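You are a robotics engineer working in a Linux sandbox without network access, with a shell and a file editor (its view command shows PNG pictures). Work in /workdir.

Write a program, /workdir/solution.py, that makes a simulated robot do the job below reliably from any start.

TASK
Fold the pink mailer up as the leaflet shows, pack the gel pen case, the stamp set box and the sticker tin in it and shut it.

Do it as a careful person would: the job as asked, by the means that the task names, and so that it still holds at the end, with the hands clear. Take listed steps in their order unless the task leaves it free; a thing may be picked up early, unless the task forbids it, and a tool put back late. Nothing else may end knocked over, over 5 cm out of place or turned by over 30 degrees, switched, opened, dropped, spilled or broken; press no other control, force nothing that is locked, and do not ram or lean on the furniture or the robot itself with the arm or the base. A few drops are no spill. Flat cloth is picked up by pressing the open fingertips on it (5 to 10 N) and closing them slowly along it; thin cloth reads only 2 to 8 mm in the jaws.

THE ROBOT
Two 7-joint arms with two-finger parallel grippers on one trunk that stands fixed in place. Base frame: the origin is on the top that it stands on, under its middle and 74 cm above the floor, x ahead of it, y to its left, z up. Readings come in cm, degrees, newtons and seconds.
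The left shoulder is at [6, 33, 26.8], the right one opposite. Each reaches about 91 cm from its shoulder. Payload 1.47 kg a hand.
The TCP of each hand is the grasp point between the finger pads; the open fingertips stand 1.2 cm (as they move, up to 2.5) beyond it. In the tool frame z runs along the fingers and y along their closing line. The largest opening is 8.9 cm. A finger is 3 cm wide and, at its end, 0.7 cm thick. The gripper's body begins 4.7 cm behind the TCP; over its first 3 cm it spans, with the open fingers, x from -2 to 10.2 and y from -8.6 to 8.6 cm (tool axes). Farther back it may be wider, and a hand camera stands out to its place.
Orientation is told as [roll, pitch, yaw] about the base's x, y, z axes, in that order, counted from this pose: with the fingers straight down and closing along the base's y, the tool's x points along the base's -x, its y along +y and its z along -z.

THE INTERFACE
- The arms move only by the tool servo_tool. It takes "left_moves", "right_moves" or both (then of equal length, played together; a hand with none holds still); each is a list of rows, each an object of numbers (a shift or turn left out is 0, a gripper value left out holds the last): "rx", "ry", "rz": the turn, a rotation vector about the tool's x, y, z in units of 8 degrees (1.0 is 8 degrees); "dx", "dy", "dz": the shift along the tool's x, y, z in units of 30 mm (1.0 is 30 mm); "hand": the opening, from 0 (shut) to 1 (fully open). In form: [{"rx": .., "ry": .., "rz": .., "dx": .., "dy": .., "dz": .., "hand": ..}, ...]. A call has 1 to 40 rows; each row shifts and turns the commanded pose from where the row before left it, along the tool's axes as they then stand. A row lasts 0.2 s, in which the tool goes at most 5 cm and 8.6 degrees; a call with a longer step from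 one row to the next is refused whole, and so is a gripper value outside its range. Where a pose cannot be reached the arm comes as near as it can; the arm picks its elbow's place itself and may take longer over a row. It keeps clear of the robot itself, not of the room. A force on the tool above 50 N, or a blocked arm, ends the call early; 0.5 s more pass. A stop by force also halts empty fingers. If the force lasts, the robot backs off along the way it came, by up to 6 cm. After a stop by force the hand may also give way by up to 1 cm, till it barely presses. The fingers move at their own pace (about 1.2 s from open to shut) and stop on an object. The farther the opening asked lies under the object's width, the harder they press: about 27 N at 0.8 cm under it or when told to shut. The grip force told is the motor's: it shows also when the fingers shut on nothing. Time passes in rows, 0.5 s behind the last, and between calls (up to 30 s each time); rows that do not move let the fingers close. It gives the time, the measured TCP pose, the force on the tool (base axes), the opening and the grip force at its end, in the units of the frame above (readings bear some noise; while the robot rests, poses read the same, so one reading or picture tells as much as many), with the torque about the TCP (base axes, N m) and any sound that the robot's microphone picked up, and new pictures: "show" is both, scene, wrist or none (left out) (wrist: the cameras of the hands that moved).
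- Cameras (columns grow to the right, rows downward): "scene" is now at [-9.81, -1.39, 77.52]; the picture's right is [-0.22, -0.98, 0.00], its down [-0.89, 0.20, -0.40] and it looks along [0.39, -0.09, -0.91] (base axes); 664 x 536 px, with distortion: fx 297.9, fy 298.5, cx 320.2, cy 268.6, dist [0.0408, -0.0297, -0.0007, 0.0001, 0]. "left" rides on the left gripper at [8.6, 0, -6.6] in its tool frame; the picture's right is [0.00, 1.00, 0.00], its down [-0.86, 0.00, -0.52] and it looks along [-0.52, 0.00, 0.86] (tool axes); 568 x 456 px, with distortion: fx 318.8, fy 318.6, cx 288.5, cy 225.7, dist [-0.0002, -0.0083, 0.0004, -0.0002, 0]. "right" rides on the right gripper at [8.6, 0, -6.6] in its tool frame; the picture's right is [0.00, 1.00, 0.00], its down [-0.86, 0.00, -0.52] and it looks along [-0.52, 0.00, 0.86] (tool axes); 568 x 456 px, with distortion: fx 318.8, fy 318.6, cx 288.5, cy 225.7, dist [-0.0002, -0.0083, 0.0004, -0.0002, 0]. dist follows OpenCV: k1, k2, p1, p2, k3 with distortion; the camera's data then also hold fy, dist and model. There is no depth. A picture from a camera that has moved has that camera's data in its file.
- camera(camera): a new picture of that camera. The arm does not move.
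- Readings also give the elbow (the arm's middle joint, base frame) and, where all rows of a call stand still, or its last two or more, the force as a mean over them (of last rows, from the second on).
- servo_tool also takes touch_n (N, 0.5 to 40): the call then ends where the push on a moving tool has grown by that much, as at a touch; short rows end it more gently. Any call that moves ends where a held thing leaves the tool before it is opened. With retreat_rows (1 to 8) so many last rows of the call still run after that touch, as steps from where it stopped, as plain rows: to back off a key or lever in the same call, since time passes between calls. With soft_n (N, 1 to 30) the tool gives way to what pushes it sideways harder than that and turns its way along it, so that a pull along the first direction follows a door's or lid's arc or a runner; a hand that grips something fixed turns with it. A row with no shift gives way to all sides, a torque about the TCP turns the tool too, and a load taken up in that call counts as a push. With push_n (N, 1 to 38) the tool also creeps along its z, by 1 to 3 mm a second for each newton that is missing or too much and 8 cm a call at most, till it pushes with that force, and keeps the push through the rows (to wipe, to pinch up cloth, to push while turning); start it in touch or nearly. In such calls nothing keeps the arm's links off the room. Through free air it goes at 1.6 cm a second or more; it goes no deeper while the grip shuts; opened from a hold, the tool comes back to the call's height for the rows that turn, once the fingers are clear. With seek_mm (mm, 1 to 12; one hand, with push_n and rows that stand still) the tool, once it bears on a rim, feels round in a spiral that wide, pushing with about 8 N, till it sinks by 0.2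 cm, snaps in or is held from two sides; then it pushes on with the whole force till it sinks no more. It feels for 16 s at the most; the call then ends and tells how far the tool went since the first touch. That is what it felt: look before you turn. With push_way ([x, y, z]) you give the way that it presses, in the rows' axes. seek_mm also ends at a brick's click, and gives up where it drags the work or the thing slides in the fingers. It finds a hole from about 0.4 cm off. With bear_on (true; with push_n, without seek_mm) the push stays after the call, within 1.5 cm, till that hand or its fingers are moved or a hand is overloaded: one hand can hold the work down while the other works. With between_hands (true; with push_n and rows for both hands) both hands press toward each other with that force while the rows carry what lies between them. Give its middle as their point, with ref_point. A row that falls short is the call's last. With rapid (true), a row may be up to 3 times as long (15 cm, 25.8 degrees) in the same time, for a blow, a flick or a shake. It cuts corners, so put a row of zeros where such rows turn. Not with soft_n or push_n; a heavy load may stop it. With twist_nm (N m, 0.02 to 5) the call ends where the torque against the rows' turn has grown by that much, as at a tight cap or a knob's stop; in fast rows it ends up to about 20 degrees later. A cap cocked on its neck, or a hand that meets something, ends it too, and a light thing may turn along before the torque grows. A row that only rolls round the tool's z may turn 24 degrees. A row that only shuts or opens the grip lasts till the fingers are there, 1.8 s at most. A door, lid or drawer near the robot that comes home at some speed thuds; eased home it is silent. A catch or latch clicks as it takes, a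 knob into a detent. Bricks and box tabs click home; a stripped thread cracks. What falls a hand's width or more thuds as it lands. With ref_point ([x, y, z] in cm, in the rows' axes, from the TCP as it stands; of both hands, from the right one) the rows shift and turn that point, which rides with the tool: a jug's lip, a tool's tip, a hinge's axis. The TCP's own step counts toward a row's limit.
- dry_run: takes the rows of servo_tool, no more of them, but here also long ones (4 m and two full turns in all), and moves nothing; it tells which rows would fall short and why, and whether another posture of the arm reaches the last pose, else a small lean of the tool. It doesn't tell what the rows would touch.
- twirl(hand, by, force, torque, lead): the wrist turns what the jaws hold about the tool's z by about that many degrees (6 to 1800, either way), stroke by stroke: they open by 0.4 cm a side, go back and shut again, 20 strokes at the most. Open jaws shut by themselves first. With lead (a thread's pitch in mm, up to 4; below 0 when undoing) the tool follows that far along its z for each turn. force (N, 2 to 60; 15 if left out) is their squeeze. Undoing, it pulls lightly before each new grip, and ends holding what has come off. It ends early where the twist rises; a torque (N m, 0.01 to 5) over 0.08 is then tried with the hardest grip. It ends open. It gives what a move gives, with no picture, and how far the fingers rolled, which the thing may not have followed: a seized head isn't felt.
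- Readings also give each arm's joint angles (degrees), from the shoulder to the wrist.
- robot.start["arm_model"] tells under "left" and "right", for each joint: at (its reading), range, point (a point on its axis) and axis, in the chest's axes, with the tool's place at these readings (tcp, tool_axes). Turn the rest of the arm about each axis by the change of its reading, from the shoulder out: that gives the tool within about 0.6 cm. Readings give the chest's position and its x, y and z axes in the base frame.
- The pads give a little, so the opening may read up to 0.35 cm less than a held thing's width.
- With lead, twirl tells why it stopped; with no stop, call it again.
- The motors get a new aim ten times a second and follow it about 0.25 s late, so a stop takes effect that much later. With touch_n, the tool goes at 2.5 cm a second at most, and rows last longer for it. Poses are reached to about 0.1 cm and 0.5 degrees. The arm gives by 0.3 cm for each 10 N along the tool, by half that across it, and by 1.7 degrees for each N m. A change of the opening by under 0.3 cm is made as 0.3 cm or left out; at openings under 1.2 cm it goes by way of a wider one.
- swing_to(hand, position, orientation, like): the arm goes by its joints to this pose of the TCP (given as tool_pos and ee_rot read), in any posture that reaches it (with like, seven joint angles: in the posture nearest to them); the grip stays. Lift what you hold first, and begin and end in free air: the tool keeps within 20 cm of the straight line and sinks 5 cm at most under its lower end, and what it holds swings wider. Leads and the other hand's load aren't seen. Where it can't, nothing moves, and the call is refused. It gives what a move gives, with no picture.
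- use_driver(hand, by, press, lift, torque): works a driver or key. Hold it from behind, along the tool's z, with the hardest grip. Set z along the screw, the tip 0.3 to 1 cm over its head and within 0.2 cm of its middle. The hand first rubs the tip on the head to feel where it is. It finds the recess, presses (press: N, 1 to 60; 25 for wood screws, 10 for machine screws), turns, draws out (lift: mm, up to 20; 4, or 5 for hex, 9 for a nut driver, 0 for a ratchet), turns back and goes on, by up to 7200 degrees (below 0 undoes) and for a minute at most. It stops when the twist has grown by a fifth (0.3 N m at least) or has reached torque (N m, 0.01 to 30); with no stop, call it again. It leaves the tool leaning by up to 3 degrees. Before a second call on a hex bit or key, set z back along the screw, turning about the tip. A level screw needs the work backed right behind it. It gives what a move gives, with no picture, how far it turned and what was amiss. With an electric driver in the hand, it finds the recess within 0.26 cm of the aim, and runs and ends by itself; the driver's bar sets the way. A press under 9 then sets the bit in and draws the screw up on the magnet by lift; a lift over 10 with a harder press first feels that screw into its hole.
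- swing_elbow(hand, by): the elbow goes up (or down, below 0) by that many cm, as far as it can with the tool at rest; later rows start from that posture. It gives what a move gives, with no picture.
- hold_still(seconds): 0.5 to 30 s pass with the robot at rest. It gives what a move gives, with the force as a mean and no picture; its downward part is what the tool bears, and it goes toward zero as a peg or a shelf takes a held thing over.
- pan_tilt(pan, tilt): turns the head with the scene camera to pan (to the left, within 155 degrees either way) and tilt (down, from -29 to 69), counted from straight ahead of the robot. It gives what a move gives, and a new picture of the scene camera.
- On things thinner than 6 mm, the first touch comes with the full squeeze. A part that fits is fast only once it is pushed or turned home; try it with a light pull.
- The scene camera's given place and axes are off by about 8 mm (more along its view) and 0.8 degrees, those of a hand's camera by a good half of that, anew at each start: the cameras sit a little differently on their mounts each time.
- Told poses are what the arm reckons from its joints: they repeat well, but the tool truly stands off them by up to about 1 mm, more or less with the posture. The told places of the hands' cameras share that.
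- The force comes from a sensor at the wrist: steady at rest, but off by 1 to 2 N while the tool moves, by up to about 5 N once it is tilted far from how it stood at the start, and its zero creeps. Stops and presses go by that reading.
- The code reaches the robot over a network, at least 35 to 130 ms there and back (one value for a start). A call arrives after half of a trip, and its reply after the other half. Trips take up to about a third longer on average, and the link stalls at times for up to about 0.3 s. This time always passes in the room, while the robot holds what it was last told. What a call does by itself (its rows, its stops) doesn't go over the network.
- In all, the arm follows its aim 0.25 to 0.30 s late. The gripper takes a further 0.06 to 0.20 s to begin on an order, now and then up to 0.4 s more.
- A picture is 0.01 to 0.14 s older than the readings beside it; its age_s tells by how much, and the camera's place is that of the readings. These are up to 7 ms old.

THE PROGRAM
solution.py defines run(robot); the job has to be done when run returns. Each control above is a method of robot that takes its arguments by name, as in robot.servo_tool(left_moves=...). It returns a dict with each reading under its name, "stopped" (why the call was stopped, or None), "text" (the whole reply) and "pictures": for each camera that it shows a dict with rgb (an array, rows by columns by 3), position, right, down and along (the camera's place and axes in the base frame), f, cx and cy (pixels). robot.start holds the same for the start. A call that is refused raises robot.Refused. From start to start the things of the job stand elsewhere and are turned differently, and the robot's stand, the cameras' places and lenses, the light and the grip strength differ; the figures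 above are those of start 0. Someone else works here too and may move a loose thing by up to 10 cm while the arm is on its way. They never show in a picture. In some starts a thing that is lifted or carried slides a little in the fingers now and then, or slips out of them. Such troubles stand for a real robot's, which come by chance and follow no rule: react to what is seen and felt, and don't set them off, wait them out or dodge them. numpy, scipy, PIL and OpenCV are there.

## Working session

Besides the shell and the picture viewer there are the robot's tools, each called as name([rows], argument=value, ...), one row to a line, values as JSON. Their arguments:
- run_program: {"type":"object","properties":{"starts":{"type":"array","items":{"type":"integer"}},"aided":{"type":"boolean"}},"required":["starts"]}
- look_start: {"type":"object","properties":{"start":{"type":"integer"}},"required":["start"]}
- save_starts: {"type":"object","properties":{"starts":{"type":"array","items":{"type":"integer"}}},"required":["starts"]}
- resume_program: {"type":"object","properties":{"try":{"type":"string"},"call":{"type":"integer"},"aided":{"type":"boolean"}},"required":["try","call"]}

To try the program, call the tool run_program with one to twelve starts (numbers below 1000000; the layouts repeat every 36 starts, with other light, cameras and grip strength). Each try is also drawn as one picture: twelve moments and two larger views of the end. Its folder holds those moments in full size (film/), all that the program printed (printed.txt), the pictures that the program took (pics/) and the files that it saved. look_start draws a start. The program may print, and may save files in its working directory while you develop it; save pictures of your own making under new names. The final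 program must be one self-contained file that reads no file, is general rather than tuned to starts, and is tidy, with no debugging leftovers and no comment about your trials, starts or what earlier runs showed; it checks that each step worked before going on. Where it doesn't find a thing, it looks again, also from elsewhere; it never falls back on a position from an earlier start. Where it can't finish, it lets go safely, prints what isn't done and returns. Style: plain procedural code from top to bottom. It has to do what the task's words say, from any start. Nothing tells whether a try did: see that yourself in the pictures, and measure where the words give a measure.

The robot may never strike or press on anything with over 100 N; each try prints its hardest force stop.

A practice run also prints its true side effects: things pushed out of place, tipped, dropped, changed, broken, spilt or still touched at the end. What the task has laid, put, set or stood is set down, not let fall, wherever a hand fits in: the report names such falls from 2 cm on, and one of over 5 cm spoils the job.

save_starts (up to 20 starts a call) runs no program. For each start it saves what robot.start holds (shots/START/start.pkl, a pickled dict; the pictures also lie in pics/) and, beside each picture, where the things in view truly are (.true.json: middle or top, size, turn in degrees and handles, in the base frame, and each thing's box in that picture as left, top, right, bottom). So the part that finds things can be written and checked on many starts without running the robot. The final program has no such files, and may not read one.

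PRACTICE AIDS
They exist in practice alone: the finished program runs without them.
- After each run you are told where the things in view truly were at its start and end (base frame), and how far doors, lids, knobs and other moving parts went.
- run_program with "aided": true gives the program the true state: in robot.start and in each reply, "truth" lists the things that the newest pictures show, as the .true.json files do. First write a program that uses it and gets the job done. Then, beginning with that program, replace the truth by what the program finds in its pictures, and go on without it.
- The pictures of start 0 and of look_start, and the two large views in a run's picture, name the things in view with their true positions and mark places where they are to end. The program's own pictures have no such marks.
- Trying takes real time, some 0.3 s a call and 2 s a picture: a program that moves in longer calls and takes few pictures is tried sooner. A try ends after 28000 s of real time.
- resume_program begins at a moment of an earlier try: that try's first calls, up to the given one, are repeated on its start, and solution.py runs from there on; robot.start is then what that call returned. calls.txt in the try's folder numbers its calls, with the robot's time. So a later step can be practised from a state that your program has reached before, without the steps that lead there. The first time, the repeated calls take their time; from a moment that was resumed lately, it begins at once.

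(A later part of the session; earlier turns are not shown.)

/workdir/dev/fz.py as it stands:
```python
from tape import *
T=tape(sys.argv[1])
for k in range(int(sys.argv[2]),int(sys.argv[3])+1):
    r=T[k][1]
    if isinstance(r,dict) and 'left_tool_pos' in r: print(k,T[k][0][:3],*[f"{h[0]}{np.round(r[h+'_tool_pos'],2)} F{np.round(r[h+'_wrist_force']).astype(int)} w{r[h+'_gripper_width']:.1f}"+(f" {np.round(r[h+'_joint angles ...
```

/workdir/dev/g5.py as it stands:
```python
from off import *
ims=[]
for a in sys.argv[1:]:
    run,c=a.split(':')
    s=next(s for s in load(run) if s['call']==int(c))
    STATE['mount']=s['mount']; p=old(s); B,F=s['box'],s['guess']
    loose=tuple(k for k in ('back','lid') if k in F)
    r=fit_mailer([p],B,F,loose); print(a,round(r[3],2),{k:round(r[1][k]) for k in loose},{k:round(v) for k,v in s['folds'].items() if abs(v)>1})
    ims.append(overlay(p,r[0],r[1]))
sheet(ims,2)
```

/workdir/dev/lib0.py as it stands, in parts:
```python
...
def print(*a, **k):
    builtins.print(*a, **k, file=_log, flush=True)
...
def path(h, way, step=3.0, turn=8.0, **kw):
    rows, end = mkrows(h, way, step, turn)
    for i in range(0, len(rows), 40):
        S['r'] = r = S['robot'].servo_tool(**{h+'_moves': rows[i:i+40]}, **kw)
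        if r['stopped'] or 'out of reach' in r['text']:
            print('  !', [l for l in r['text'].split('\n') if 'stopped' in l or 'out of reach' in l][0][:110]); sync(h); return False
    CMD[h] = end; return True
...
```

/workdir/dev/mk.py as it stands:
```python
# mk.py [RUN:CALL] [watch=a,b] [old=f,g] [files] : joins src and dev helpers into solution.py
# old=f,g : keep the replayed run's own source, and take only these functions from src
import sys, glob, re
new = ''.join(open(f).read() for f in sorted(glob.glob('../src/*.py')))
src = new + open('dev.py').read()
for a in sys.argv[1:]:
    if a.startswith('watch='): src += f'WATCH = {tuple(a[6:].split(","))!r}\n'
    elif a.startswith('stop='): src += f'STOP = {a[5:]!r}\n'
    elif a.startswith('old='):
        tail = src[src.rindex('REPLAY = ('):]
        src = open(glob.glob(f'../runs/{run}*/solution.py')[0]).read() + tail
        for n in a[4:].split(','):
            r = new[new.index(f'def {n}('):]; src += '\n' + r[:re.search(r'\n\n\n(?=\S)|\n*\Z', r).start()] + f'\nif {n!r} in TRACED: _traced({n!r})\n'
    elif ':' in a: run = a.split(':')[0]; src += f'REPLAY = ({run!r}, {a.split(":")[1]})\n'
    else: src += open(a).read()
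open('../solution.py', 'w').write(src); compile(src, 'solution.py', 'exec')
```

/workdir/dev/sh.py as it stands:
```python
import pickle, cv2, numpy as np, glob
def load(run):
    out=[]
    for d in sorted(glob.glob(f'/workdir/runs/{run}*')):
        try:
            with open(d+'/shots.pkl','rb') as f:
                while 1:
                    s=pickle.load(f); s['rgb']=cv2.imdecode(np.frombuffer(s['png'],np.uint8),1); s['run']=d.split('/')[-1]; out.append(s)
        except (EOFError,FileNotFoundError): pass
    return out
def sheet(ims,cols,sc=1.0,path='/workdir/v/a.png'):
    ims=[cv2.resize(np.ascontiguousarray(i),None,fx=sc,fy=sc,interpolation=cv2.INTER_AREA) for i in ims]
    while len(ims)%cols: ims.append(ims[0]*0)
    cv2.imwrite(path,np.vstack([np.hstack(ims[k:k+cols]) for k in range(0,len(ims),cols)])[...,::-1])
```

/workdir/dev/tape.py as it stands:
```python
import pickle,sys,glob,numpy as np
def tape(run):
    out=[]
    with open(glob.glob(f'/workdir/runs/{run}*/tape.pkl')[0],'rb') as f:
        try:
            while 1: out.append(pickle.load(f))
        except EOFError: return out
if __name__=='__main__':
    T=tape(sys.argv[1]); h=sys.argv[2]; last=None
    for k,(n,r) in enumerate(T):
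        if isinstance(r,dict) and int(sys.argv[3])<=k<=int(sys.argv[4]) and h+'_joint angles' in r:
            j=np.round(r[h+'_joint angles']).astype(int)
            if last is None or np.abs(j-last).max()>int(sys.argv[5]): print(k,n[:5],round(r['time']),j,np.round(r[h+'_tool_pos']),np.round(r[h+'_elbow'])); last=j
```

```bash
cd /workdir/dev; cat ../runs/113_start532/log.txt | cut -c1-230; echo; cat ../runs/113_start515/log.txt | cut -c1-260
```

```text
[11s c5] survey [0.56, 0.65, 0.55]
[18s c9] survey [0.56, 0.65, 0.55]
[18s c9] == drag
[18s c9] lead right 10 [array([ 36., -37.,  37.])] None
[30s c13] look r ok 0.97 moved(0.7 -0.1 -0) | true (-0.2 0.1 z0.2 y1 t0)
[34s c15] look r ok 0.94 moved(-0.5 -0.1 0) | true (0.3 0.2 z0.2 y0 t0)
[37s c16] short: left 3.0 [ 28.2  40.1  65.7  82.6 -47.6  68.7  53.2] ['left hand out of reach, approached as far as the arm can: row 13 (row 13: the arm would meet the other arm; short by 1.0 cm and 8.0 degrees)', "left joints al
[37s c17] swing refused left it found no way there; nothing moved
[40s c18] untwist left [ -1.  11.  69. 118. -27.  36. 122.] [ 66.  -0.   1.  98.  -7.  58. 106.]
[46s c22] look l ok 0.94 moved(0.4 0.2 0) | true (-0.1 0.0 z0.2 y0 t0)
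[46s c22] calibrated 3 0.93 {'left': array([-0. , -0. , -0.1, -0.5, -0.7, -0.3]), 'right': array([-0.1, -0.2,  0.2,  0.3, -0.3, -0. ])}
[46s c22] == raise_front right
[46s c22]   pin 7 5 7.0 2.5
[52s c25] look r ok 0.91 moved(-0.0 -0.0 0) | true (0.0 -0.1 z0.2 y0 t0)
[61s c34] look r ok 0.83 moved(-0.0 -0.1 -0) | true (-0.0 -0.0 z0.2 y0 t0)
[69s c41]   edge force 9.6 1.36
[80s c46] plan tuck 9 [array([ 45., -32.,   7.])] (np.float64(1.2), np.float64(0.5))
[88s c47]   tilt 0.0
[92s c48] plan tuck 0 [] (np.float64(0.0), np.float64(0.5))
[92s c48] == raise_back right
[100s c50] untwist left [ -8.  32.  62.  98. -18.  46.  62.] [41. 17.  1. 74. 17. 70. 45.]
[105s c54] look l ok 0.93 moved(0.1 0.2 0) | true (-0.1 -0.4 z0.2 y-1 t0)
[105s c54]   pin back 0
[126s c68]   tip 110 0.6 [-1. -0. 20.]
[127s c69]   tip 120 0.6 [-6.  2. 22.]
[128s c70]   tip 130 0.6 [-0. -2.  5.]
[145s c75] untwist left [ 172.  -31. -119.   99.  -16.   45.   61.] [40. 17.  1. 75. 17. 70. 45.]
[152s c79] look l ok 0.85 moved(0.1 -0.2 0) back=64 | true (-0.2 -0.2 z0.2 y-1 t0) back=66
[152s c79] plan inner 2 [array([ 43., -31.,  -5.])] (np.float64(0.3), np.float64(2.1))
[158s c80]   tilt 0.0
[160s c83] look l ok 0.88 moved(-0.2 -0.1 -0) back=66 | true (-0.1 -0.0 z0.2 y-0 t0) back=67
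[160s c83] == fold_ears left
[181s c90] look l ok 0.81 moved(-0.1 0.2 0) back=77 | true (-0.1 -0.1 z0.3 y-0 t1) back=77
[181s c90] == take_front left
[197s c100] look r ok 0.88 moved(0.0 -0.3 -1) back=74 | true (-0.0 0.0 z0.3 y0 t1) back=76
[197s c100] == fold_ears right
[221s c108] look r ok 0.85 moved(-0.1 -0.1 -0) back=79 | true (0.0 0.0 z0.5 y1 t2) back=79
[221s c108] == take_ears right
[241s c125]   pressed 10 11 0.08 0.81
[242s c126] == bend_lid_back left
[245s c128] look l ok 0.93 moved(0.3 0.3 0) back=89 | true (-0.2 -0.1 z0.2 y0 t0) back=85
[260s c137]   pressed 4 4 0.1 0.5
[262s c140] look l ok 0.89 moved(-0.2 0.2 1) back=90 lid=-29 | true (-0.2 -0.2 z0.2 y-0 t0) back=87 lid=-24
[262s c140] == roll_side left
[270s c146]   side share 0.64
[270s c146]   sticks out 25713 453
[270s c146]   sticks out 2817 0
[277s c148] stopped: stopped in row 19 (left hand): the force on the tool passed its limit at 50 N (the readings are from after the stop); the commanded pose is now the measured one
[277s c148] TROUBLE anew the left hand could not go its way
[277s c148] == take_anew right
[285s c150] stopped: stopped in row 3 (left hand): the held thing left the tool; the commanded pose is now the measured one
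[290s c154] stopped: stopped in row 3 (right hand): the held thing left the tool; the commanded pose is now the measured one
[293s c156] stopped: stopped in row 5 (left hand): the held thing left the tool; the commanded pose is now the measured one
[295s c159] look r BAD 0.06 moved(0.0 0.0 0) back=72 front=52 | true (-5.0 -6.7 z14.9 y69 t9) rbe=18 ro=9 rfe=88 back=67 lid=-23 front=52
[297s c161] look r BAD 0.29 moved(0.0 0.0 0) back=72 front=52 | true (1.1 -9.0 z19.2 y72 t16) rbe=17 ro=9 rfe=88 back=67 lid=-23 front=52
[300s c163] look r BAD 0.18 moved(0.0 0.0 0) back=72 front=52 | true (-1.2 1.8 z25.4 y62 t28) rbe=29 ro=9 front=52 rfe=88 back=66 lid=-23 lo=31
[300s c163] TROUBLE anew the mailer is not to be seen as it should be
[300s c163] == take_anew right
[309s c169] look r BAD 0.04 moved(0.0 0.0 0) back=72 front=52 | true (-1.2 -6.7 z4.7 y56 t53) rfe=88 front=50 ro=10 rbe=41 back=68 lid=-21
[312s c171] look r BAD 0.04 moved(0.0 0.0 0) back=72 front=52 | true (-1.2 -6.7 z4.7 y56 t53) rfe=88 front=50 ro=10 rbe=41 lo=32 lt=18 back=68
[314s c173] look r BAD 0.05 moved(0.0 0.0 0) back=72 front=52 | true (-1.2 -6.7 z4.7 y56 t53) front=50 rfe=88 lo=32 lt=18 ro=10 li=16
[314s c173] TROUBLE anew the mailer is not to be seen as it should be
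[314s c173] == take_anew right
[320s c177] look r BAD 0.05 moved(0.0 0.0 0) back=72 front=52 | true (-1.2 -6.7 z4.7 y56 t53) rfe=88 front=50 ro=10 rbe=41 back=68 lid=-21
[322s c179] look r BAD 0.14 moved(0.0 0.0 0) back=72 front=52 | true (-1.2 -6.7 z4.7 y56 t53) rfe=88 front=50 ro=10 rbe=41 lo=32 lt=18 back=68
[325s c181] look r BAD 0.05 moved(0.0 0.0 0) back=72 front=52 | true (-1.2 -6.7 z4.7 y56 t53) front=50 rfe=88 lo=32 lt=18 ro=10 li=16
[325s c181] TROUBLE anew the mailer is not to be seen as it should be
[325s c181] == take_anew right
[330s c185] look r BAD 0.06 moved(0.0 0.0 0) back=72 front=52 | true (-1.2 -6.7 z4.7 y56 t53) rfe=88 front=50 ro=10 rbe=41 back=68 lid=-21
[332s c187] look r BAD 0.03 moved(0.0 0.0 0) back=72 front=52 | true (-1.2 -6.7 z4.7 y56 t53) rfe=88 front=50 ro=10 rbe=41 lo=32 lt=18 back=68
[335s c189] look r BAD 0.06 moved(0.0 0.0 0) back=72 front=52 | true (-1.2 -6.7 z4.7 y56 t53) front=50 rfe=88 lo=32 lt=18 ro=10 li=16
[335s c189] TROUBLE anew the mailer is not to be seen as it should be
[335s c189] TROUBLE the mailer is not to be seen as it should be

[12s c5] survey [0.68, 0.64, 0.48]
[19s c9] survey [0.68, 0.67, 0.49]
[19s c9] == drag
[19s c9] lead left 111 [array([ 18., -16., -44.]), array([ 29., -23., -44.])] (np.float64(0.9), np.float64(0.0))
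[31s c12] look l ok 0.90 moved(-0.2 -1.7 -0) | true (0.1 0.7 z0.2 y-0 t0)
[40s c17] stopped: stopped in row 13 (left hand): the held thing left the tool; the commanded pose is now the measured one
[44s c20] look l ok 0.95 moved(-2.7 -0.6 -4) | true (0.1 0.6 z0.2 y-0 t0)
[44s c20] lead right 30 [array([ 23., -21., -49.]), array([ 29., -23., -49.])] (np.float64(0.4), np.float64(0.1))
[46s c22] look l ok 0.92 moved(-0.1 -0.1 -0) | true (0.3 0.8 z0.2 y-0 t0)
[55s c29] stopped: stopped in row 3 (left hand): the held thing left the tool; the commanded pose is now the measured one
[57s c31] look l ok 0.94 moved(-1.2 -0.5 -2) | true (0.2 0.7 z0.2 y-0 t0)
[57s c31] lead right 1 [array([ 27., -22., -51.])] (np.float64(0.4), np.float64(0.1))
[67s c34] untwist right [  4. -59. -26. 161. -12.  66. -48.] [-24. -48.  -3. 129.  12.  92. -65.]
[72s c38] look r ok 0.95 moved(0.2 1.1 -0) | true (0.0 -0.3 z0.2 y-0 t0)
[75s c40] look r ok 0.96 moved(0.4 -0.7 -0) | true (-0.4 0.3 z0.2 y0 t0)
[79s c41] untwist left [-14.  34.  82. 100. -20.  71. -69.] [ 49.  12.   2.  75.  15.  93. -89.]
[84s c45] look l ok 0.95 moved(-0.2 0.0 0) | true (-0.2 0.3 z0.2 y-0 t0)
[88s c47] look l ok 0.94 moved(-0.3 -0.1 -0) | true (0.1 0.4 z0.2 y-0 t0)
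[88s c47] calibrated 4 0.94 {'left': array([ 0. ,  0.1, -1. , -0.1,  0.1,  0.2]), 'right': array([ 0.2,  0.2,  1.3, -0.2,  0. ,  0. ])}
[88s c47] == raise_front right
[88s c47]   pin 3 18 1.0 -4.5
[94s c48] untwist right [-54. -56.  57. 155.  48.  75. 108.] [-41. -42.  27. 118.  20. 103. 124.]
[101s c53] look r ok 0.91 moved(-0.3 -0.1 -0) | true (0.1 0.2 z0.2 y-0 t0)
[108s c60] look r ok 0.88 moved(0.0 0.0 -0) | true (0.2 0.1 z0.2 y0 t0)
[113s c65]   on table False
[118s c69]   edge force 19.0 1.43
[130s c74] plan tuck 13 [array([30., -8., 15.])] (np.float64(1.8), np.float64(10.3))
[138s c75]   tilt 0.0
[143s c76] plan tuck 0 [] (np.float64(0.0), np.float64(10.2))
[143s c76] == raise_back right
[152s c79] look l ok 0.95 moved(-0.1 -0.3 0) | true (-0.0 0.1 z0.2 y-0 t0)
[152s c79]   pin back 2
[168s c89] stopped: stopped in row 6 (left hand): the arm was blocked (upper arm on something outside); the commanded pose is now the measured one
[171s c90]   tip 110 0.36 [1. 0. 1.]
[172s c91]   tip 120 0.36 [ 2.  1. 27.]
[179s c95] untwist left [ 115.   46. -119.  136. -114.  -81.  164.] [ 32. -41.  -1. 131.  17.  72.  44.]
[180s c96] short: left 4.1 [ 113.5   44.  -127.4  117.3 -121.1  -94.8  175.2] ['left hand out of reach, approached as far as the arm can: row 4 (row 4: joint 6, 7 at its end (1 is at the shoulder); short by 4.0 cm and 0.0 degrees)', "left joints allow a turn a
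[187s c99] look l ok 0.87 moved(0.0 -0.1 0) back=48 | true (0.0 0.1 z0.2 y-0 t1) lfe=-16 back=46
[187s c99]   pin back 2
[205s c111] stopped: stopped in row 6 (left hand): the arm was blocked (upper arm on something outside); the commanded pose is now the measured one
[208s c112]   tip 110 0.72 [ 1. -0.  3.]
[209s c113]   tip 120 0.72 [-2. -1. 12.]
[211s c114]   tip 130 0.72 [-4. -1. 11.]
[229s c119] untwist left [ 114.   48. -119.  136. -113.  -82.  163.] [ 32. -41.  -1. 131.  17.  72.  44.]
[231s c120] short: left 4.1 [ 113.4   44.3 -127.2  117.1 -121.1  -95.   175.5] ['left hand out of reach, approached as far as the arm can: row 4 (row 4: joint 6, 7 at its end (1 is at the shoulder); short by 4.1 cm and 0.0 degrees)', "left joints allow a turn 
[237s c123] look l ok 0.82 moved(0.1 -0.1 -0) back=63 | true (0.1 0.1 z0.4 y-0 t3) lfe=-17 back=64
[237s c123] plan inner 22 [array([29., 24., -9.])] (np.float64(2.5), np.float64(10.8))
[244s c124]   tilt 0.0
[247s c125] stopped: stopped in row 8 (left hand): the arm was blocked (forearm on something outside); the commanded pose is now the measured one
[248s c127] look l ok 0.86 moved(-0.1 0.1 0) back=62 | true (0.1 0.1 z0.4 y-1 t2) lfe=-17 back=64
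[248s c127] == fold_ears left
[250s c128] stopped: stopped in row 9 (left hand): the force on the tool passed its limit at 57 N (the readings are from after the stop); the commanded pose is now the measured one
[250s c128] TROUBLE anew the left hand could not go its way
[250s c128] == take_anew right
[264s c135] untwist right [ 92. -84. -55. 150. -46.  79.  64.] [ 14. -37.  -2. 126.  23.  87.   9.]
[269s c139] look r ok 0.90 moved(-1.5 -0.3 0) back=66 front=51 | true (-0.1 -0.0 z0.3 y0 t1) lfe=-13
[269s c139] == take_front right
[282s c145] plan inner 19 [array([30., 28., -8.])] (np.float64(2.1), np.float64(0.9))
[289s c146] stopped: stopped in row 2 (left hand): the arm was blocked (forearm on something outside); the commanded pose is now the measured one
[289s c146] TROUBLE anew the left hand could not get to its place
[289s c146] == take_anew right
[292s c147] stopped: stopped in row 2 (left hand): the arm was blocked (forearm on something outside); the commanded pose is now the measured one
[292s c147] TROUBLE anew the left hand could not get to its place
[292s c147] == take_anew right
[300s c153] look r ok 0.90 moved(-1.9 -0.0 -0) back=69 front=53 | true (0.0 0.0 z0.3 y-0 t1) lfe=-12
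[300s c153] == take_front right
[313s c159] plan inner 19 [array([30., 28., -9.])] (np.float64(2.2), np.float64(1.0))
[320s c160] stopped: stopped in row 2 (left hand): the arm was blocked (forearm on something outside); the commanded pose is now the measured one
[320s c160] TROUBLE anew the left hand could not get to its place
[320s c160] == take_anew right
[322s c161] stopped: stopped in row 2 (left hand): the arm was blocked (forearm on something outside); the commanded pose is now the measured one
[322s c161] TROUBLE anew the left hand could not get to its place
[322s c161] TROUBLE the left hand could not get to its place
```

```bash
cd /workdir/dev; for s in 523 511 534 520 521 510 529 536 513 533; do echo "--- $s"; grep -h "TROUBLE\|stopped\|short\|BAD\|edge force\|on table\|plan \|with \|failed" ../runs/113_start$s/log.txt | grep -v "left the tool" | cut -c1-150; done
```

```text
--- 523
[111s c64]   edge force 10.2 1.33
[123s c69] plan tuck 0 [] (np.float64(0.0), np.float64(11.6))
[174s c94] plan inner 16 [array([ 50., -29.,   6.])] (np.float64(1.8), np.float64(9.8))
[376s c212] plan floor 1 [array([ 52., -28.,   0.])] (np.float64(0.1), np.float64(6.1))
[387s c218]   with right 2 0.4
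[424s c235]   with right 3 2.5
[465s c255]   with right 3 -0.1
[634s c336] short: left 2.7 [ 44.9  35.7  -2.4  73.8  18.7  57.8 125.4] ["left joints allow a turn about the tool's z of: [330.0, -50.0]"]
--- 511
[62s c24] short: left 12.6 [ 61.1  48.3  14.5  55.1 -10.1  47.5  34.4] ['left hand out of reach, approached as far as the arm can: row 9 (row 9: the a
[96s c48]   edge force 11.5 1.39
[107s c53] plan tuck 6 [array([ 46., -46.,  -4.])] (np.float64(0.9), np.float64(8.0))
[118s c55] plan tuck 0 [] (np.float64(0.0), np.float64(8.2))
[169s c81] plan inner 13 [array([ 42., -27., -10.])] (np.float64(1.7), np.float64(6.0))
[373s c201] plan floor 12 [array([ 41., -46.,   7.])] (np.float64(1.4), np.float64(3.0))
[386s c207]   with right 2 1.2
[430s c224]   with right 0 16.3
[452s c240]   with right 0 3.4
[489s c257]   with right 0 3.4
[655s c338] short: left 3.2 [ 68.2  55.5 -17.9  43.7  24.8  64.5 149.4] ["left joints allow a turn about the tool's z of: [340.0, -30.0]"]
--- 534
[129s c76]   edge force 11.3 1.39
[140s c81] plan tuck 15 [array([ 43., -36.,  17.])] (np.float64(2.2), np.float64(6.8))
[154s c83] plan tuck 0 [] (np.float64(0.0), np.float64(6.7))
[207s c109] plan inner 5 [array([ 45., -29.,  -1.])] (np.float64(0.8), np.float64(4.0))
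[403s c225] plan floor 8 [array([ 42., -41.,   6.])] (np.float64(1.0), np.float64(3.2))
[415s c231]   with right 5 -0.2
[463s c250]   with right 1 16.0
[489s c269]   with right 3 2.5
[526s c286]   with right 0 3.4
[679s c363] short: left 2.9 [ 63.4  41.1  -8.6  66.7  17.3  55.5 146.3] ["left joints allow a turn about the tool's z of: [350.0, -30.0]"]
--- 520
[73s c40]   edge force 10.6 1.39
[84s c45] plan tuck 11 [array([ 45., -46.,  -7.])] (np.float64(1.4), np.float64(8.3))
[95s c47] plan tuck 0 [] (np.float64(0.0), np.float64(8.2))
[142s c71] plan inner 11 [array([ 42., -30.,  -7.])] (np.float64(1.4), np.float64(3.5))
[345s c188] plan floor 11 [array([ 38., -47.,   6.])] (np.float64(1.3), np.float64(2.1))
[357s c194]   with right 0 3.4
[398s c211]   with right 0 3.4
[433s c227]   with right 2 2.2
[606s c312] short: right 3.8 [-57.1  68.1  -0.2  21.6  26.7 134.5 -54.4] ['right hand out of reach, approached as far as the arm can: row 2 (row 2: th
--- 521
[109s c64]   edge force 6.7 1.38
[120s c69] plan tuck 12 [array([ 47., -30.,   1.])] (np.float64(1.6), np.float64(0.8))
[133s c71] plan tuck 0 [] (np.float64(0.0), np.float64(0.8))
[188s c99] plan inner 4 [array([ 41., -29., -16.])] (np.float64(1.8), np.float64(2.0))
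[434s c238] plan floor 3 [array([ 40., -29.,  -0.])] (np.float64(0.3), np.float64(0.0))
[445s c244]   with left 3 2.5
[479s c261]   with right 0 3.4
[517s c278]   with right 0 3.4
--- 510
[70s c42]   edge force 12.0 1.37
[83s c47] plan tuck 11 [array([37., 15., -2.])] (np.float64(1.5), np.float64(2.0))
[95s c49] plan tuck 0 [] (np.float64(0.0), np.float64(2.0))
[150s c75] plan inner 7 [array([33., 26., -3.])] (np.float64(2.5), np.float64(2.3))
[338s c187]   with left 0 3.3
[355s c192]   pick failed [0. 0. 0.]
[358s c194]   with left 0 3.3
[370s c203]   pick failed [-0.  1. 12.]
[376s c206]   with left 1 3.3
[393s c215]   pick failed [0. 0. 0.]
[396s c217]   with left 1 3.3
[433s c237]   with left 0 3.3
[461s c253]   with left 3 2.3
--- 529
[60s c35]   on table False
[64s c39]   edge force 13.9 1.39
[65s c40] stopped: stopped in row 3 (right hand): the force on the tool passed its limit at 50 N (the readings are from after the stop); the commanded
[112s c73]   on table False
[116s c77]   edge force 11.5 1.59
[127s c82] plan tuck 6 [array([ 40., -20.,  -2.])] (np.float64(0.6), np.float64(0.0))
[137s c84] plan tuck 0 [] (np.float64(0.0), np.float64(0.0))
[196s c114] plan inner 2 [array([ 38., -20.,  -1.])] (np.float64(0.2), np.float64(0.0))
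[374s c224]   with right 0 3.4
[413s c241]   with right 1 3.4
[443s c257]   with right 0 3.4
--- 536
[64s c38]   edge force 10.7 1.3
[76s c43] plan tuck 3 [array([ 44., -25.,  -1.])] (np.float64(0.3), np.float64(0.0))
[85s c45] plan tuck 0 [] (np.float64(0.0), np.float64(0.0))
[137s c71] plan inner 0 [] (np.float64(0.0), np.float64(1.1))
[332s c183] plan floor 2 [array([ 42., -24.,   1.])] (np.float64(0.3), np.float64(0.0))
[343s c189]   with right 0 3.4
[378s c206]   with right 0 3.4
[405s c222]   with right 0 3.4
--- 513
[63s c37]   edge force 10.0 1.25
[74s c42] plan tuck 2 [array([ 43., -21.,   1.])] (np.float64(0.3), np.float64(0.0))
[84s c44] plan tuck 0 [] (np.float64(0.0), np.float64(0.0))
[134s c70] plan inner 0 [] (np.float64(0.0), np.float64(0.1))
[307s c172]   with left 3 1.0
[345s c189]   with right 0 3.4
[382s c206]   with right 0 3.4
[395s c214]   pick failed [0. 1. 1.]
[406s c217]   with right 1 3.4
[414s c219]   with right 1 3.4
--- 533
[81s c46]   edge force 7.8 1.38
[93s c51] plan tuck 11 [array([ 45., -41.,  -8.])] (np.float64(1.5), np.float64(7.0))
[104s c53] plan tuck 0 [] (np.float64(0.0), np.float64(7.0))
[152s c77] plan inner 8 [array([ 33., -40.,   4.])] (np.float64(2.4), np.float64(20.3))
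[188s c91] short: left 14.7 [  44.5   64.6   76.    27.   119.7  -81.8 -102.5] ['left hand out of reach, approached as far as the arm can: row 1 (row 
[355s c198]   with right 0 3.3
[373s c203]   pick failed [ 0.  0. -0.]
[376s c205]   with right 0 3.3
[386s c214]   pick failed [0. 0. 0.]
[389s c216]   with right 0 3.3
[411s c232]   with right 0 3.3
[435s c248]   with right 0 3.3
[583s c325] short: left 2.9 [ 65.3  30.1  -0.4  84.3   9.4  47.  154.7] ["left joints allow a turn about the tool's z of: [360.0, -20.0]"]
```

```bash
cd /workdir/dev; python3 fz.py 113_start532 138 160 | cut -c1-200; sed -n 140,152p ../runs/113_start532/calls.txt | cut -c1-200; python3 fz.py 113_start529 30 44 | cut -c1-200;  python3 fz.py 113_start529 68 80 | cut -c1-200; python3 g5.py 113_start532:128 113_start532:140 113_start532:146 113_start532:159
```

```text
138 ser l[ 46.16 -12.71  14.64] F[0 1 0] w0.0 r[ 41.68 -39.75   2.9 ] F[0 1 4] w0.3
139 ser l[ 50.08 -12.91  22.38] F[0 0 0] w0.0 r[ 41.66 -39.74   2.9 ] F[0 0 4] w0.3
141 ser l[45.23 -2.72 10.93] F[0 1 0] w0.0 r[ 41.67 -39.74   2.9 ] F[-1  1  4] w0.3
142 ser l[45.27 -2.74 10.95] F[0 0 0] w0.0 r[ 41.68 -40.13   4.26] F[0 0 0] w0.3
143 ser l[44.99 -7.08  2.71] F[0 1 0] w0.0 r[ 41.67 -40.13   4.24] F[0 0 0] w0.3
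144 ser l[44.97 -7.05  2.74] F[0 1 0] w0.0 r[ 41.77 -39.74   2.9 ] F[ 0 -1  2] w0.3
145 ser l[44.91 -7.38  4.82] F[0 1 0] w1.0 r[ 41.78 -39.76   2.9 ] F[ 0 -1  3] w0.3
147 ser l[ 44.08 -16.1   10.38] F[0 1 0] w5.0 r[ 41.78 -39.75   2.91] F[ 0 -1  3] w0.3
148 ser l[ 43.65 -22.19   2.65] F[-2  0  1] w4.9 r[ 41.9  -39.61   2.91] F[1 0 1] w0.3
149 ser l[ 43.64 -22.19   2.65] F[ 0 -1  0] w4.9 r[ 41.92 -39.6    2.93] F[1 1 1] w0.3
150 ser l[ 43.74 -22.19  10.73] F[0 0 0] w2.4 r[ 41.85 -39.64   3.  ] F[0 0 1] w0.3
151 ser l[ 43.69 -22.15  10.66] F[0 0 0] w2.4 r[ 41.87 -39.64   3.  ] F[-1  0  3] w0.3
152 ser l[ 49.16 -13.26  23.24] F[ -5  -7 -12] w0.3 r[ 42.57 -39.17   3.67] F[ 5  6 13] w2.0
153 ser l[ 49.6  -13.05  24.01] F[-3 -3 -4] w0.4 r[ 42.33 -39.48   3.44] F[4 1 8] w2.6
154 ser l[ 50.03 -12.77  24.24] F[ 0  0 -1] w0.3 r[ 41.86 -39.6   10.76] F[0 0 0] w2.4
155 ser l[ 50.02 -12.78  24.24] F[ 0  0 -1] w0.3 r[ 41.88 -39.6   10.89] F[0 0 0] w2.4
156 ser l[ 50.02 -12.81  24.2 ] F[0 0 0] w0.0 r[ 47.04 -48.59  24.12] F[ 0  0 -1] w0.3
157 ser l[ 50.03 -12.82  24.19] F[0 0 0] w0.0 r[ 47.05 -48.73  24.24] F[0 0 0] w0.3
158 ser l[ 50.03 -12.82  24.2 ] F[0 0 0] w0.0 r[ 47.09 -48.74  24.21] F[ 0  0 -1] w0.3
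160 ser l[ 50.04 -12.81  24.2 ] F[0 0 0] w0.0 r[ 53.01 -49.76  30.31] F[ 0  0 -1] w0.3
140 264.2 s servo_tool
141 265.4 s servo_tool
142 267.4 s servo_tool
143 268.8 s servo_tool
144 270.3 s servo_tool
145 270.4 s camera
146 272.7 s servo_tool
147 276.9 s servo_tool
148 282.8 s servo_tool
149 284.7 s servo_tool
150 285.4 s servo_tool
151 287.8 s servo_tool
152 289.1 s servo_tool
31 ser l[ 27.74 -14.9    2.31] F[ 1  1 29] w0.0 r[ 39.97 -18.32   1.72] F[0 0 0] w8.8
32 ser l[ 27.74 -14.9    2.31] F[ 0  0 29] w0.0 r[ 39.95 -18.33   1.64] F[0 0 0] w8.8
33 ser l[ 27.74 -14.9    2.31] F[ 1  0 29] w0.0 r[ 39.95 -18.34   1.5 ] F[0 0 0] w8.8
34 ser l[ 27.74 -14.9    2.31] F[ 1  0 29] w0.0 r[ 39.95 -18.33   1.4 ] F[0 0 0] w8.8
35 ser l[ 27.74 -14.9    2.31] F[ 1  0 29] w0.0 r[ 39.96 -18.34   1.28] F[0 0 1] w8.9
36 ser l[ 27.74 -14.9    2.31] F[ 1  0 29] w0.0 r[ 39.95 -18.33   1.48] F[0 0 0] w8.8
37 ser l[ 27.74 -14.9    2.31] F[ 0  0 29] w0.0 r[ 39.58 -18.37   1.51] F[0 0 0] w8.8
38 ser l[ 27.74 -14.9    2.31] F[ 0  0 29] w0.0 r[ 39.44 -18.35   1.41] F[10  1 -4] w8.9
39 ser l[ 27.74 -14.9    2.31] F[ 1  0 29] w0.0 r[ 39.42 -18.34   1.39] F[14  1 -5] w8.9
40 ser l[ 27.74 -14.82   2.43] F[0 1 4] w0.0 r[ 39.48 -18.33   1.44] F[ 3  0 -1] w8.9
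41 ser l[ 27.74 -14.91  13.25] F[ 0  0 -1] w0.0 r[ 39.48 -18.34   1.43] F[ 3  0 -2] w8.9
42 ser l[ 27.77 -14.93  13.28] F[ 1  0 -1] w0.0 r[ 39.48 -18.34   1.43] F[ 3  0 -2] w8.9
43 ser l[ 27.77 -14.92  13.27] F[ 1  0 -1] w0.0 r[ 39.35 -18.34  10.51] F[0 0 0] w8.8
44 ser l[36.13 -1.59 24.09] F[ 1 -1 -1] w0.0 r[ 39.39 -18.36  10.48] F[0 0 0] w8.8
69 ser l[ 27.65 -14.88   2.3 ] F[ 1  1 32] w0.0 r[ 39.85 -18.28   1.71] F[0 1 0] w8.9
70 ser l[ 27.65 -14.88   2.3 ] F[ 1  1 32] w0.0 r[ 39.84 -18.3    1.65] F[0 0 0] w8.9
71 ser l[ 27.65 -14.88   2.3 ] F[ 1  1 32] w0.0 r[ 39.84 -18.3    1.5 ] F[0 0 0] w8.9
72 ser l[ 27.65 -14.88   2.3 ] F[ 1  1 32] w0.0 r[ 39.84 -18.3    1.41] F[0 0 0] w8.9
73 ser l[ 27.65 -14.88   2.3 ] F[ 1  1 32] w0.0 r[ 39.86 -18.31   1.28] F[0 0 1] w8.9
74 ser l[ 27.65 -14.88   2.3 ] F[ 1  1 32] w0.0 r[ 39.85 -18.3    1.5 ] F[0 0 0] w8.9
75 ser l[ 27.65 -14.88   2.3 ] F[ 1  1 32] w0.0 r[ 39.42 -18.32   1.49] F[0 0 0] w8.9
76 ser l[ 27.65 -14.88   2.3 ] F[ 1  1 32] w0.0 r[ 39.26 -18.33   1.54] F[ 8  0 -1] w8.9
77 ser l[ 27.65 -14.89   2.3 ] F[ 1  1 32] w0.0 r[ 39.23 -18.32   1.59] F[12  0 -1] w8.9
78 ser l[ 27.62 -14.89   2.3 ] F[ 0  1 32] w0.0 r[ 37.43 -18.48   5.83] F[10 -2  5] w8.9
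79 ser l[ 27.61 -14.9    2.3 ] F[ 0  1 32] w0.0 r[ 34.75 -23.92   5.5 ] F[4 2 0] w8.9
80 ser l[ 27.58 -14.91   2.31] F[ 0  1 32] w0.0 r[ 38.7  -24.01   5.22] F[-1 -1  2] w0.3
113_start532:128 0.93 {'back': 89} {'right front ear': 90, 'right back ear': 90, 'front': 86, 'back': 85, 'right wing': 1, 'left front ear': 95}
113_start532:140 0.89 {'back': 90, 'lid': -29} {'right front ear': 89, 'right back ear': 90, 'front': 89, 'back': 87, 'right wing': 1, 'lid': -24, 'left front ear': 95, 'left back ear': 92}
113_start532:146 0.6 {'back': 89, 'lid': -28} {'right front ear': 90, 'right back ear': 90, 'left inner': 8, 'left top': 9, 'front': 89, 'back': 87, 'left outer': 16, 'right wing': 1}
113_start532:159 0.03 {'back': 66, 'lid': -29} {'right back ear': 18, 'right wing': 1, 'right outer': 9, 'right inner': 1, 'right front ear': 88, 'back': 67, 'lid': -23, 'front': 52, 'left front ear': 89, 'left back ear': 90}
```

View /workdir/v/a.png

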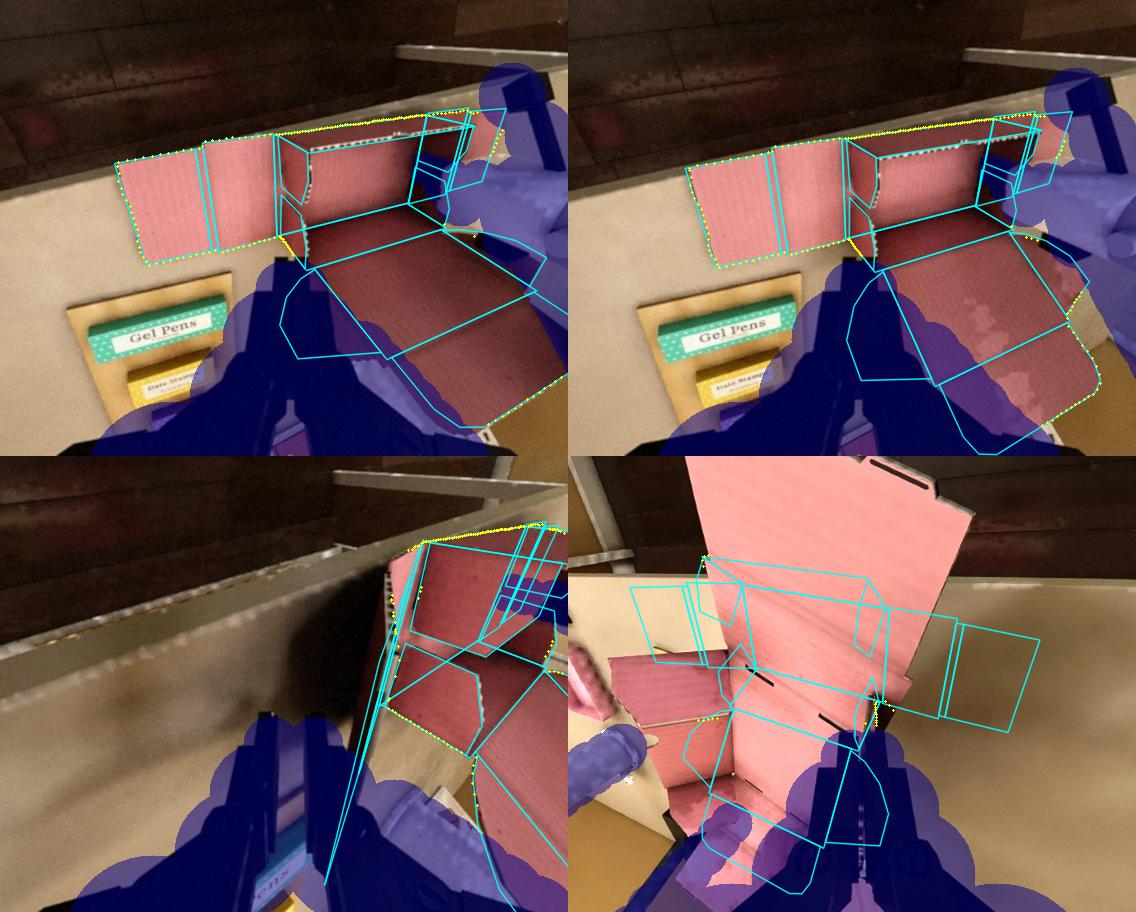

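```bash
cd /workdir/dev; python3 mk.py 113_start532:140 watch=roll_side stop=take_anew,pinch_side; sed -n 136,141p ../runs/113_start532/calls.txt; python3 - <<'EOF'
from sh import load
import glob,os,pickle
for run in sorted(glob.glob('../runs/11[013]_*')):
    try:
        f=open(run+'/shots.pkl','rb'); out=[]
        while 1:
            try: s=pickle.load(f)
            except EOFError: break
            if s['tag'].startswith('roll_side'):
                h=s['hand']; out.append(f"{h[0]} "+' '.join(f"{s['folds'].get(h+' '+n,float('nan')):3.0f}" for n in ('outer','top','inner')))
        print(os.path.basename(run),out)
    except FileNotFoundError: pass
EOF
```

```text
136 259.5 s servo_tool
137 260.3 s servo_tool
138 262.1 s servo_tool
139 262.1 s camera
140 264.2 s servo_tool
141 265.4 s servo_tool
110_start447 ['l  25   9   8', 'r  24   8   8']
110_start457 ['l  23   9   8', 'r  24   8   7']
110_start463 ['l  24   9   8', 'r  24   8   7']
110_start464 ['l  23   9   8', 'r  23   8   7']
110_start465 ['l  24   9   8', 'r  23   9   8']
110_start466 ['l  23   9   8', 'r  24   8   7']
110_start467 ['l  23   8   8', 'r  23   8   8']
110_start468 ['l  24   9   8', 'r  24   8   8']
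110_start469 ['l  23   9   8', 'r  23   9   8']
110_start470 ['l  24   8   8', 'r  23   8   8']
110_start472 ['l  23   9   8', 'r  24   8   8']
110_start473 ['l  24   9   8', 'r  25   8   7']
111_start471 []
111_start476 ['l  24   9   8', 'r  24   8   7']
111_start477 ['l  24   9   8', 'r  23   8   7']
111_start478 ['l  24   9   8', 'r  24   8   7']
111_start479 []
111_start480 ['l  24   9   8', 'r  22   8   8']
111_start481 ['l  22   9   8', 'r  23   8   7']
111_start482 ['r  24   8   8', 'l  24   9   8']
111_start485 ['l  23   9   8', 'r  22   9   8']
111_start487 ['l  23   9   8', 'r  23   9   8']
111_start491 ['l  23   9   8', 'r  24   8   8']
111_start498 ['l  24   8   8', 'r  24   8   7']
113_start510 ['r  23   9   8', 'l  23   9   8']
113_start511 ['l  24   9   8', 'r  24   9   8']
113_start513 ['l  24   9   8', 'r  23   9   8']
113_start515 []
113_start520 ['l  23   8   8', 'r  25   8   7']
113_start521 ['l  17   9   8', 'r  24   8   8']
113_start523 ['l  23   9   8', 'r  23   8   8']
113_start529 ['l  23   9   8', 'r  24   8   7']
113_start532 ['l  16   9   8']
113_start533 ['l  24   9   8', 'r  23   8   7']
113_start534 ['l  14  13  11', 'r  23   8   7']
113_start536 ['l  22   9   8', 'r  23   9   8']
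```

resume_program(try="113_start532", call=139, aided=true)

```text
start 532: the program ran to its end; ended at 279 s after 2 calls; force stops 3, the hardest at 50 N; side effects: none; picture: runs/114_start532/film.png
truly, at the start (base frame, cm): pink mailer middle [36.3, -36.5, 0.2], turned 127.0 degrees; gel pen case middle [31.9, -6.4, 1.4], turned -100.0 degrees; pink mailer inside top [35.9, -36.7, 0.3], turned 127.0 degrees; stamp set box middle [23.6, -4.9, 1.5], turned -100.0 degrees; sticker tin middle [15.2, -3.4, 1.4], turned -100.0 degrees; order board middle [23.6, -4.9, 0.3], turned -100.0 degrees; pink mailer left back ear middle [36.1, -51.3, 0.2], turned to 0.0 degrees (shut 90.0, open 0.0); pink mailer right front ear middle [36.4, -21.6, 0.2], turned to -0.0 degrees (shut 90.0, open 0.0); pink mailer left lid wing middle [28.3, -56.0, 0.2], turned to 0.0 degrees (shut 90.0, open 0.0); pink mailer back wall middle [28.9, -41.9, 0.2], turned to -0.0 degrees (shut 90.0, open 0.0); pink mailer left outer wall middle [44.0, -46.9, 0.2], turned to -0.0 degrees (shut 90.0, open 0.0); pink mailer left wall top middle [46.2, -49.8, 0.2], turned to -0.0 degrees (shut 90.0, open 0.0); pink mailer lid middle [21.8, -47.2, 0.2], turned to -0.0 degrees (shut 90.0, open 0.0); pink mailer left inner wall middle [48.3, -52.7, 0.2], turned to 0.0 degrees (shut 90.0, open 0.0); pink mailer right inner wall middle [24.2, -20.2, 0.2], turned to 0.0 degrees (shut 90.0, open 0.0); pink mailer right wall top middle [26.3, -23.1, 0.2], turned to 0.0 degrees (shut 90.0, open 0.0)
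truly, at the end (base frame, cm): pink mailer middle [33.8, -36.1, 0.2], turned 127.0 degrees; gel pen case middle [32.0, -6.2, 1.4], turned -100.0 degrees; pink mailer inside top [33.5, -36.4, 0.3], turned 127.0 degrees; stamp set box middle [23.6, -4.7, 1.5], turned -100.0 degrees; sticker tin middle [15.2, -3.3, 1.4], turned -100.0 degrees; pink mailer left front ear middle [48.0, -40.3, 0.2], turned to -0.5 degrees (shut 90.0, open 0.0); pink mailer front wall middle [41.1, -30.7, 0.2], turned to -0.8 degrees (shut 90.0, open 0.0); pink mailer left outer wall middle [41.5, -46.5, 0.2], turned to 0.1 degrees (shut 90.0, open 0.0); pink mailer left wall top middle [43.7, -49.5, 0.2], turned to -0.2 degrees (shut 90.0, open 0.0); pink mailer left inner wall middle [45.9, -52.4, 0.2], turned to -0.2 degrees (shut 90.0, open 0.0); pink mailer right front ear middle [33.9, -21.3, 0.2], turned to 0.9 degrees (shut 90.0, open 0.0); pink mailer back wall middle [26.5, -41.6, 0.2], turned to 0.1 degrees (shut 90.0, open 0.0); pink mailer right outer wall middle [26.1, -25.7, 0.2], turned to -0.2 degrees (shut 90.0, open 0.0); pink mailer right wall top middle [23.9, -22.8, 0.2], turned to 0.2 degrees (shut 90.0, open 0.0); pink mailer right back ear middle [19.6, -32.0, 0.2], turned to 0.1 degrees (shut 90.0, open 0.0); pink mailer right inner wall middle [21.7, -19.9, 0.2], turned to 0.3 degrees (shut 90.0, open 0.0)
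truly, parts that move: pink mailer left back ear turns from 90 (shut) to 0 (open) degrees: 0 at the start, 0 to 0.5 on the way, 0.5 at the end; pink mailer right front ear turns from 90 (shut) to 0 (open) degrees: -0 at the start, -0 to 1 on the way, 0.9 at the end; pink mailer left lid wing turns from 90 (shut) to 0 (open) degrees: 0 at the start, 0 to 0 on the way, 0 at the end; pink mailer back wall turns from 90 (shut) to 0 (open) degrees: -0 at the start, -1.1 to 0.1 on the way, 0.1 at the end; pink mailer left outer wall turns from 90 (shut) to 0 (open) degrees: -0 at the start, -0 to 1.2 on the way, 0.1 at the end; pink mailer left wall top turns from 90 (shut) to 0 (open) degrees: -0 at the start, -0.2 to 0.1 on the way, -0.2 at the end; pink mailer lid turns from 90 (shut) to 0 (open) degrees: -0 at the start, -0 to -0 on the way, -0 at the end; pink mailer left inner wall turns from 90 (shut) to 0 (open) degrees: 0 at the start, -0.2 to 0 on the way, -0.2 at the end
dev stop
```

```bash
cd /workdir/dev; cat sh.py | head -30; python3 - <<'EOF'
import pickle,cv2,numpy as np
ims=[]
for run in ('113_start532','113_start521','113_start534','113_start533'):
    f=open(f'../runs/{run}/shots.pkl','rb')
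    while 1:
        s=pickle.load(f)
        if s['tag'].startswith('roll_side'): break
    im=cv2.imdecode(np.frombuffer(s['png'],np.uint8),1)[...,::-1].astype(float)
    im=(255*(im/255)**0.6).astype(np.uint8); print(run,s['call'])
    ims.append(cv2.resize(im[60:456,170:530],None,fx=1.3,fy=1.3))
cv2.imwrite('/workdir/v/a.png',np.vstack([np.hstack(ims[:2]),np.hstack(ims[2:])]))
EOF
grep -n "side \|clicks\|roll_side" ../runs/113_start521/log.txt ../runs/113_start534/log.txt | cut -c1-150
```

```text
import pickle, cv2, numpy as np, glob
def load(run):
    out=[]
    for d in sorted(glob.glob(f'/workdir/runs/{run}*')):
        try:
            with open(d+'/shots.pkl','rb') as f:
                while 1:
                    s=pickle.load(f); s['rgb']=cv2.imdecode(np.frombuffer(s['png'],np.uint8),1); s['run']=d.split('/')[-1]; out.append(s)
        except (EOFError,FileNotFoundError): pass
    return out
def sheet(ims,cols,sc=1.0,path='/workdir/v/a.png'):
    ims=[cv2.resize(np.ascontiguousarray(i),None,fx=sc,fy=sc,interpolation=cv2.INTER_AREA) for i in ims]
    while len(ims)%cols: ims.append(ims[0]*0)
    cv2.imwrite(path,np.vstack([np.hstack(ims[k:k+cols]) for k in range(0,len(ims),cols)])[...,::-1])
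113_start532 146
113_start521 171
113_start534 172
113_start533 151
../runs/113_start521/log.txt:54:[303s c165] == roll_side left
../runs/113_start521/log.txt:55:[311s c171]   side share 0.66
../runs/113_start521/log.txt:58:[325s c174] side left width 5.06 clicks 0
../runs/113_start521/log.txt:60:[345s c181] side left width 1.79 clicks 0
../runs/113_start521/log.txt:61:[361s c187] side left width 0.96 clicks 2
../runs/113_start521/log.txt:62:[377s c200]   clicks 2
../runs/113_start521/log.txt:63:[377s c200] == pinch_side left
../runs/113_start521/log.txt:65:[389s c209] == roll_side right
../runs/113_start521/log.txt:66:[397s c215]   side share 0.56
../runs/113_start521/log.txt:69:[406s c218] side right width 0.96 clicks 0
../runs/113_start521/log.txt:70:[417s c228]   clicks 2
../runs/113_start534/log.txt:56:[316s c166] == roll_side left
../runs/113_start534/log.txt:57:[324s c172]   side share 0.73
../runs/113_start534/log.txt:60:[333s c175] side left width 0.93 clicks 0
../runs/113_start534/log.txt:61:[346s c187]   clicks 2
../runs/113_start534/log.txt:62:[346s c187] == pinch_side left
../runs/113_start534/log.txt:64:[358s c196] == roll_side right
../runs/113_start534/log.txt:65:[366s c202]   side share 0.55
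../runs/113_start534/log.txt:68:[375s c205] side right width 0.95 clicks 0
../runs/113_start534/log.txt:69:[386s c215]   clicks 2
```

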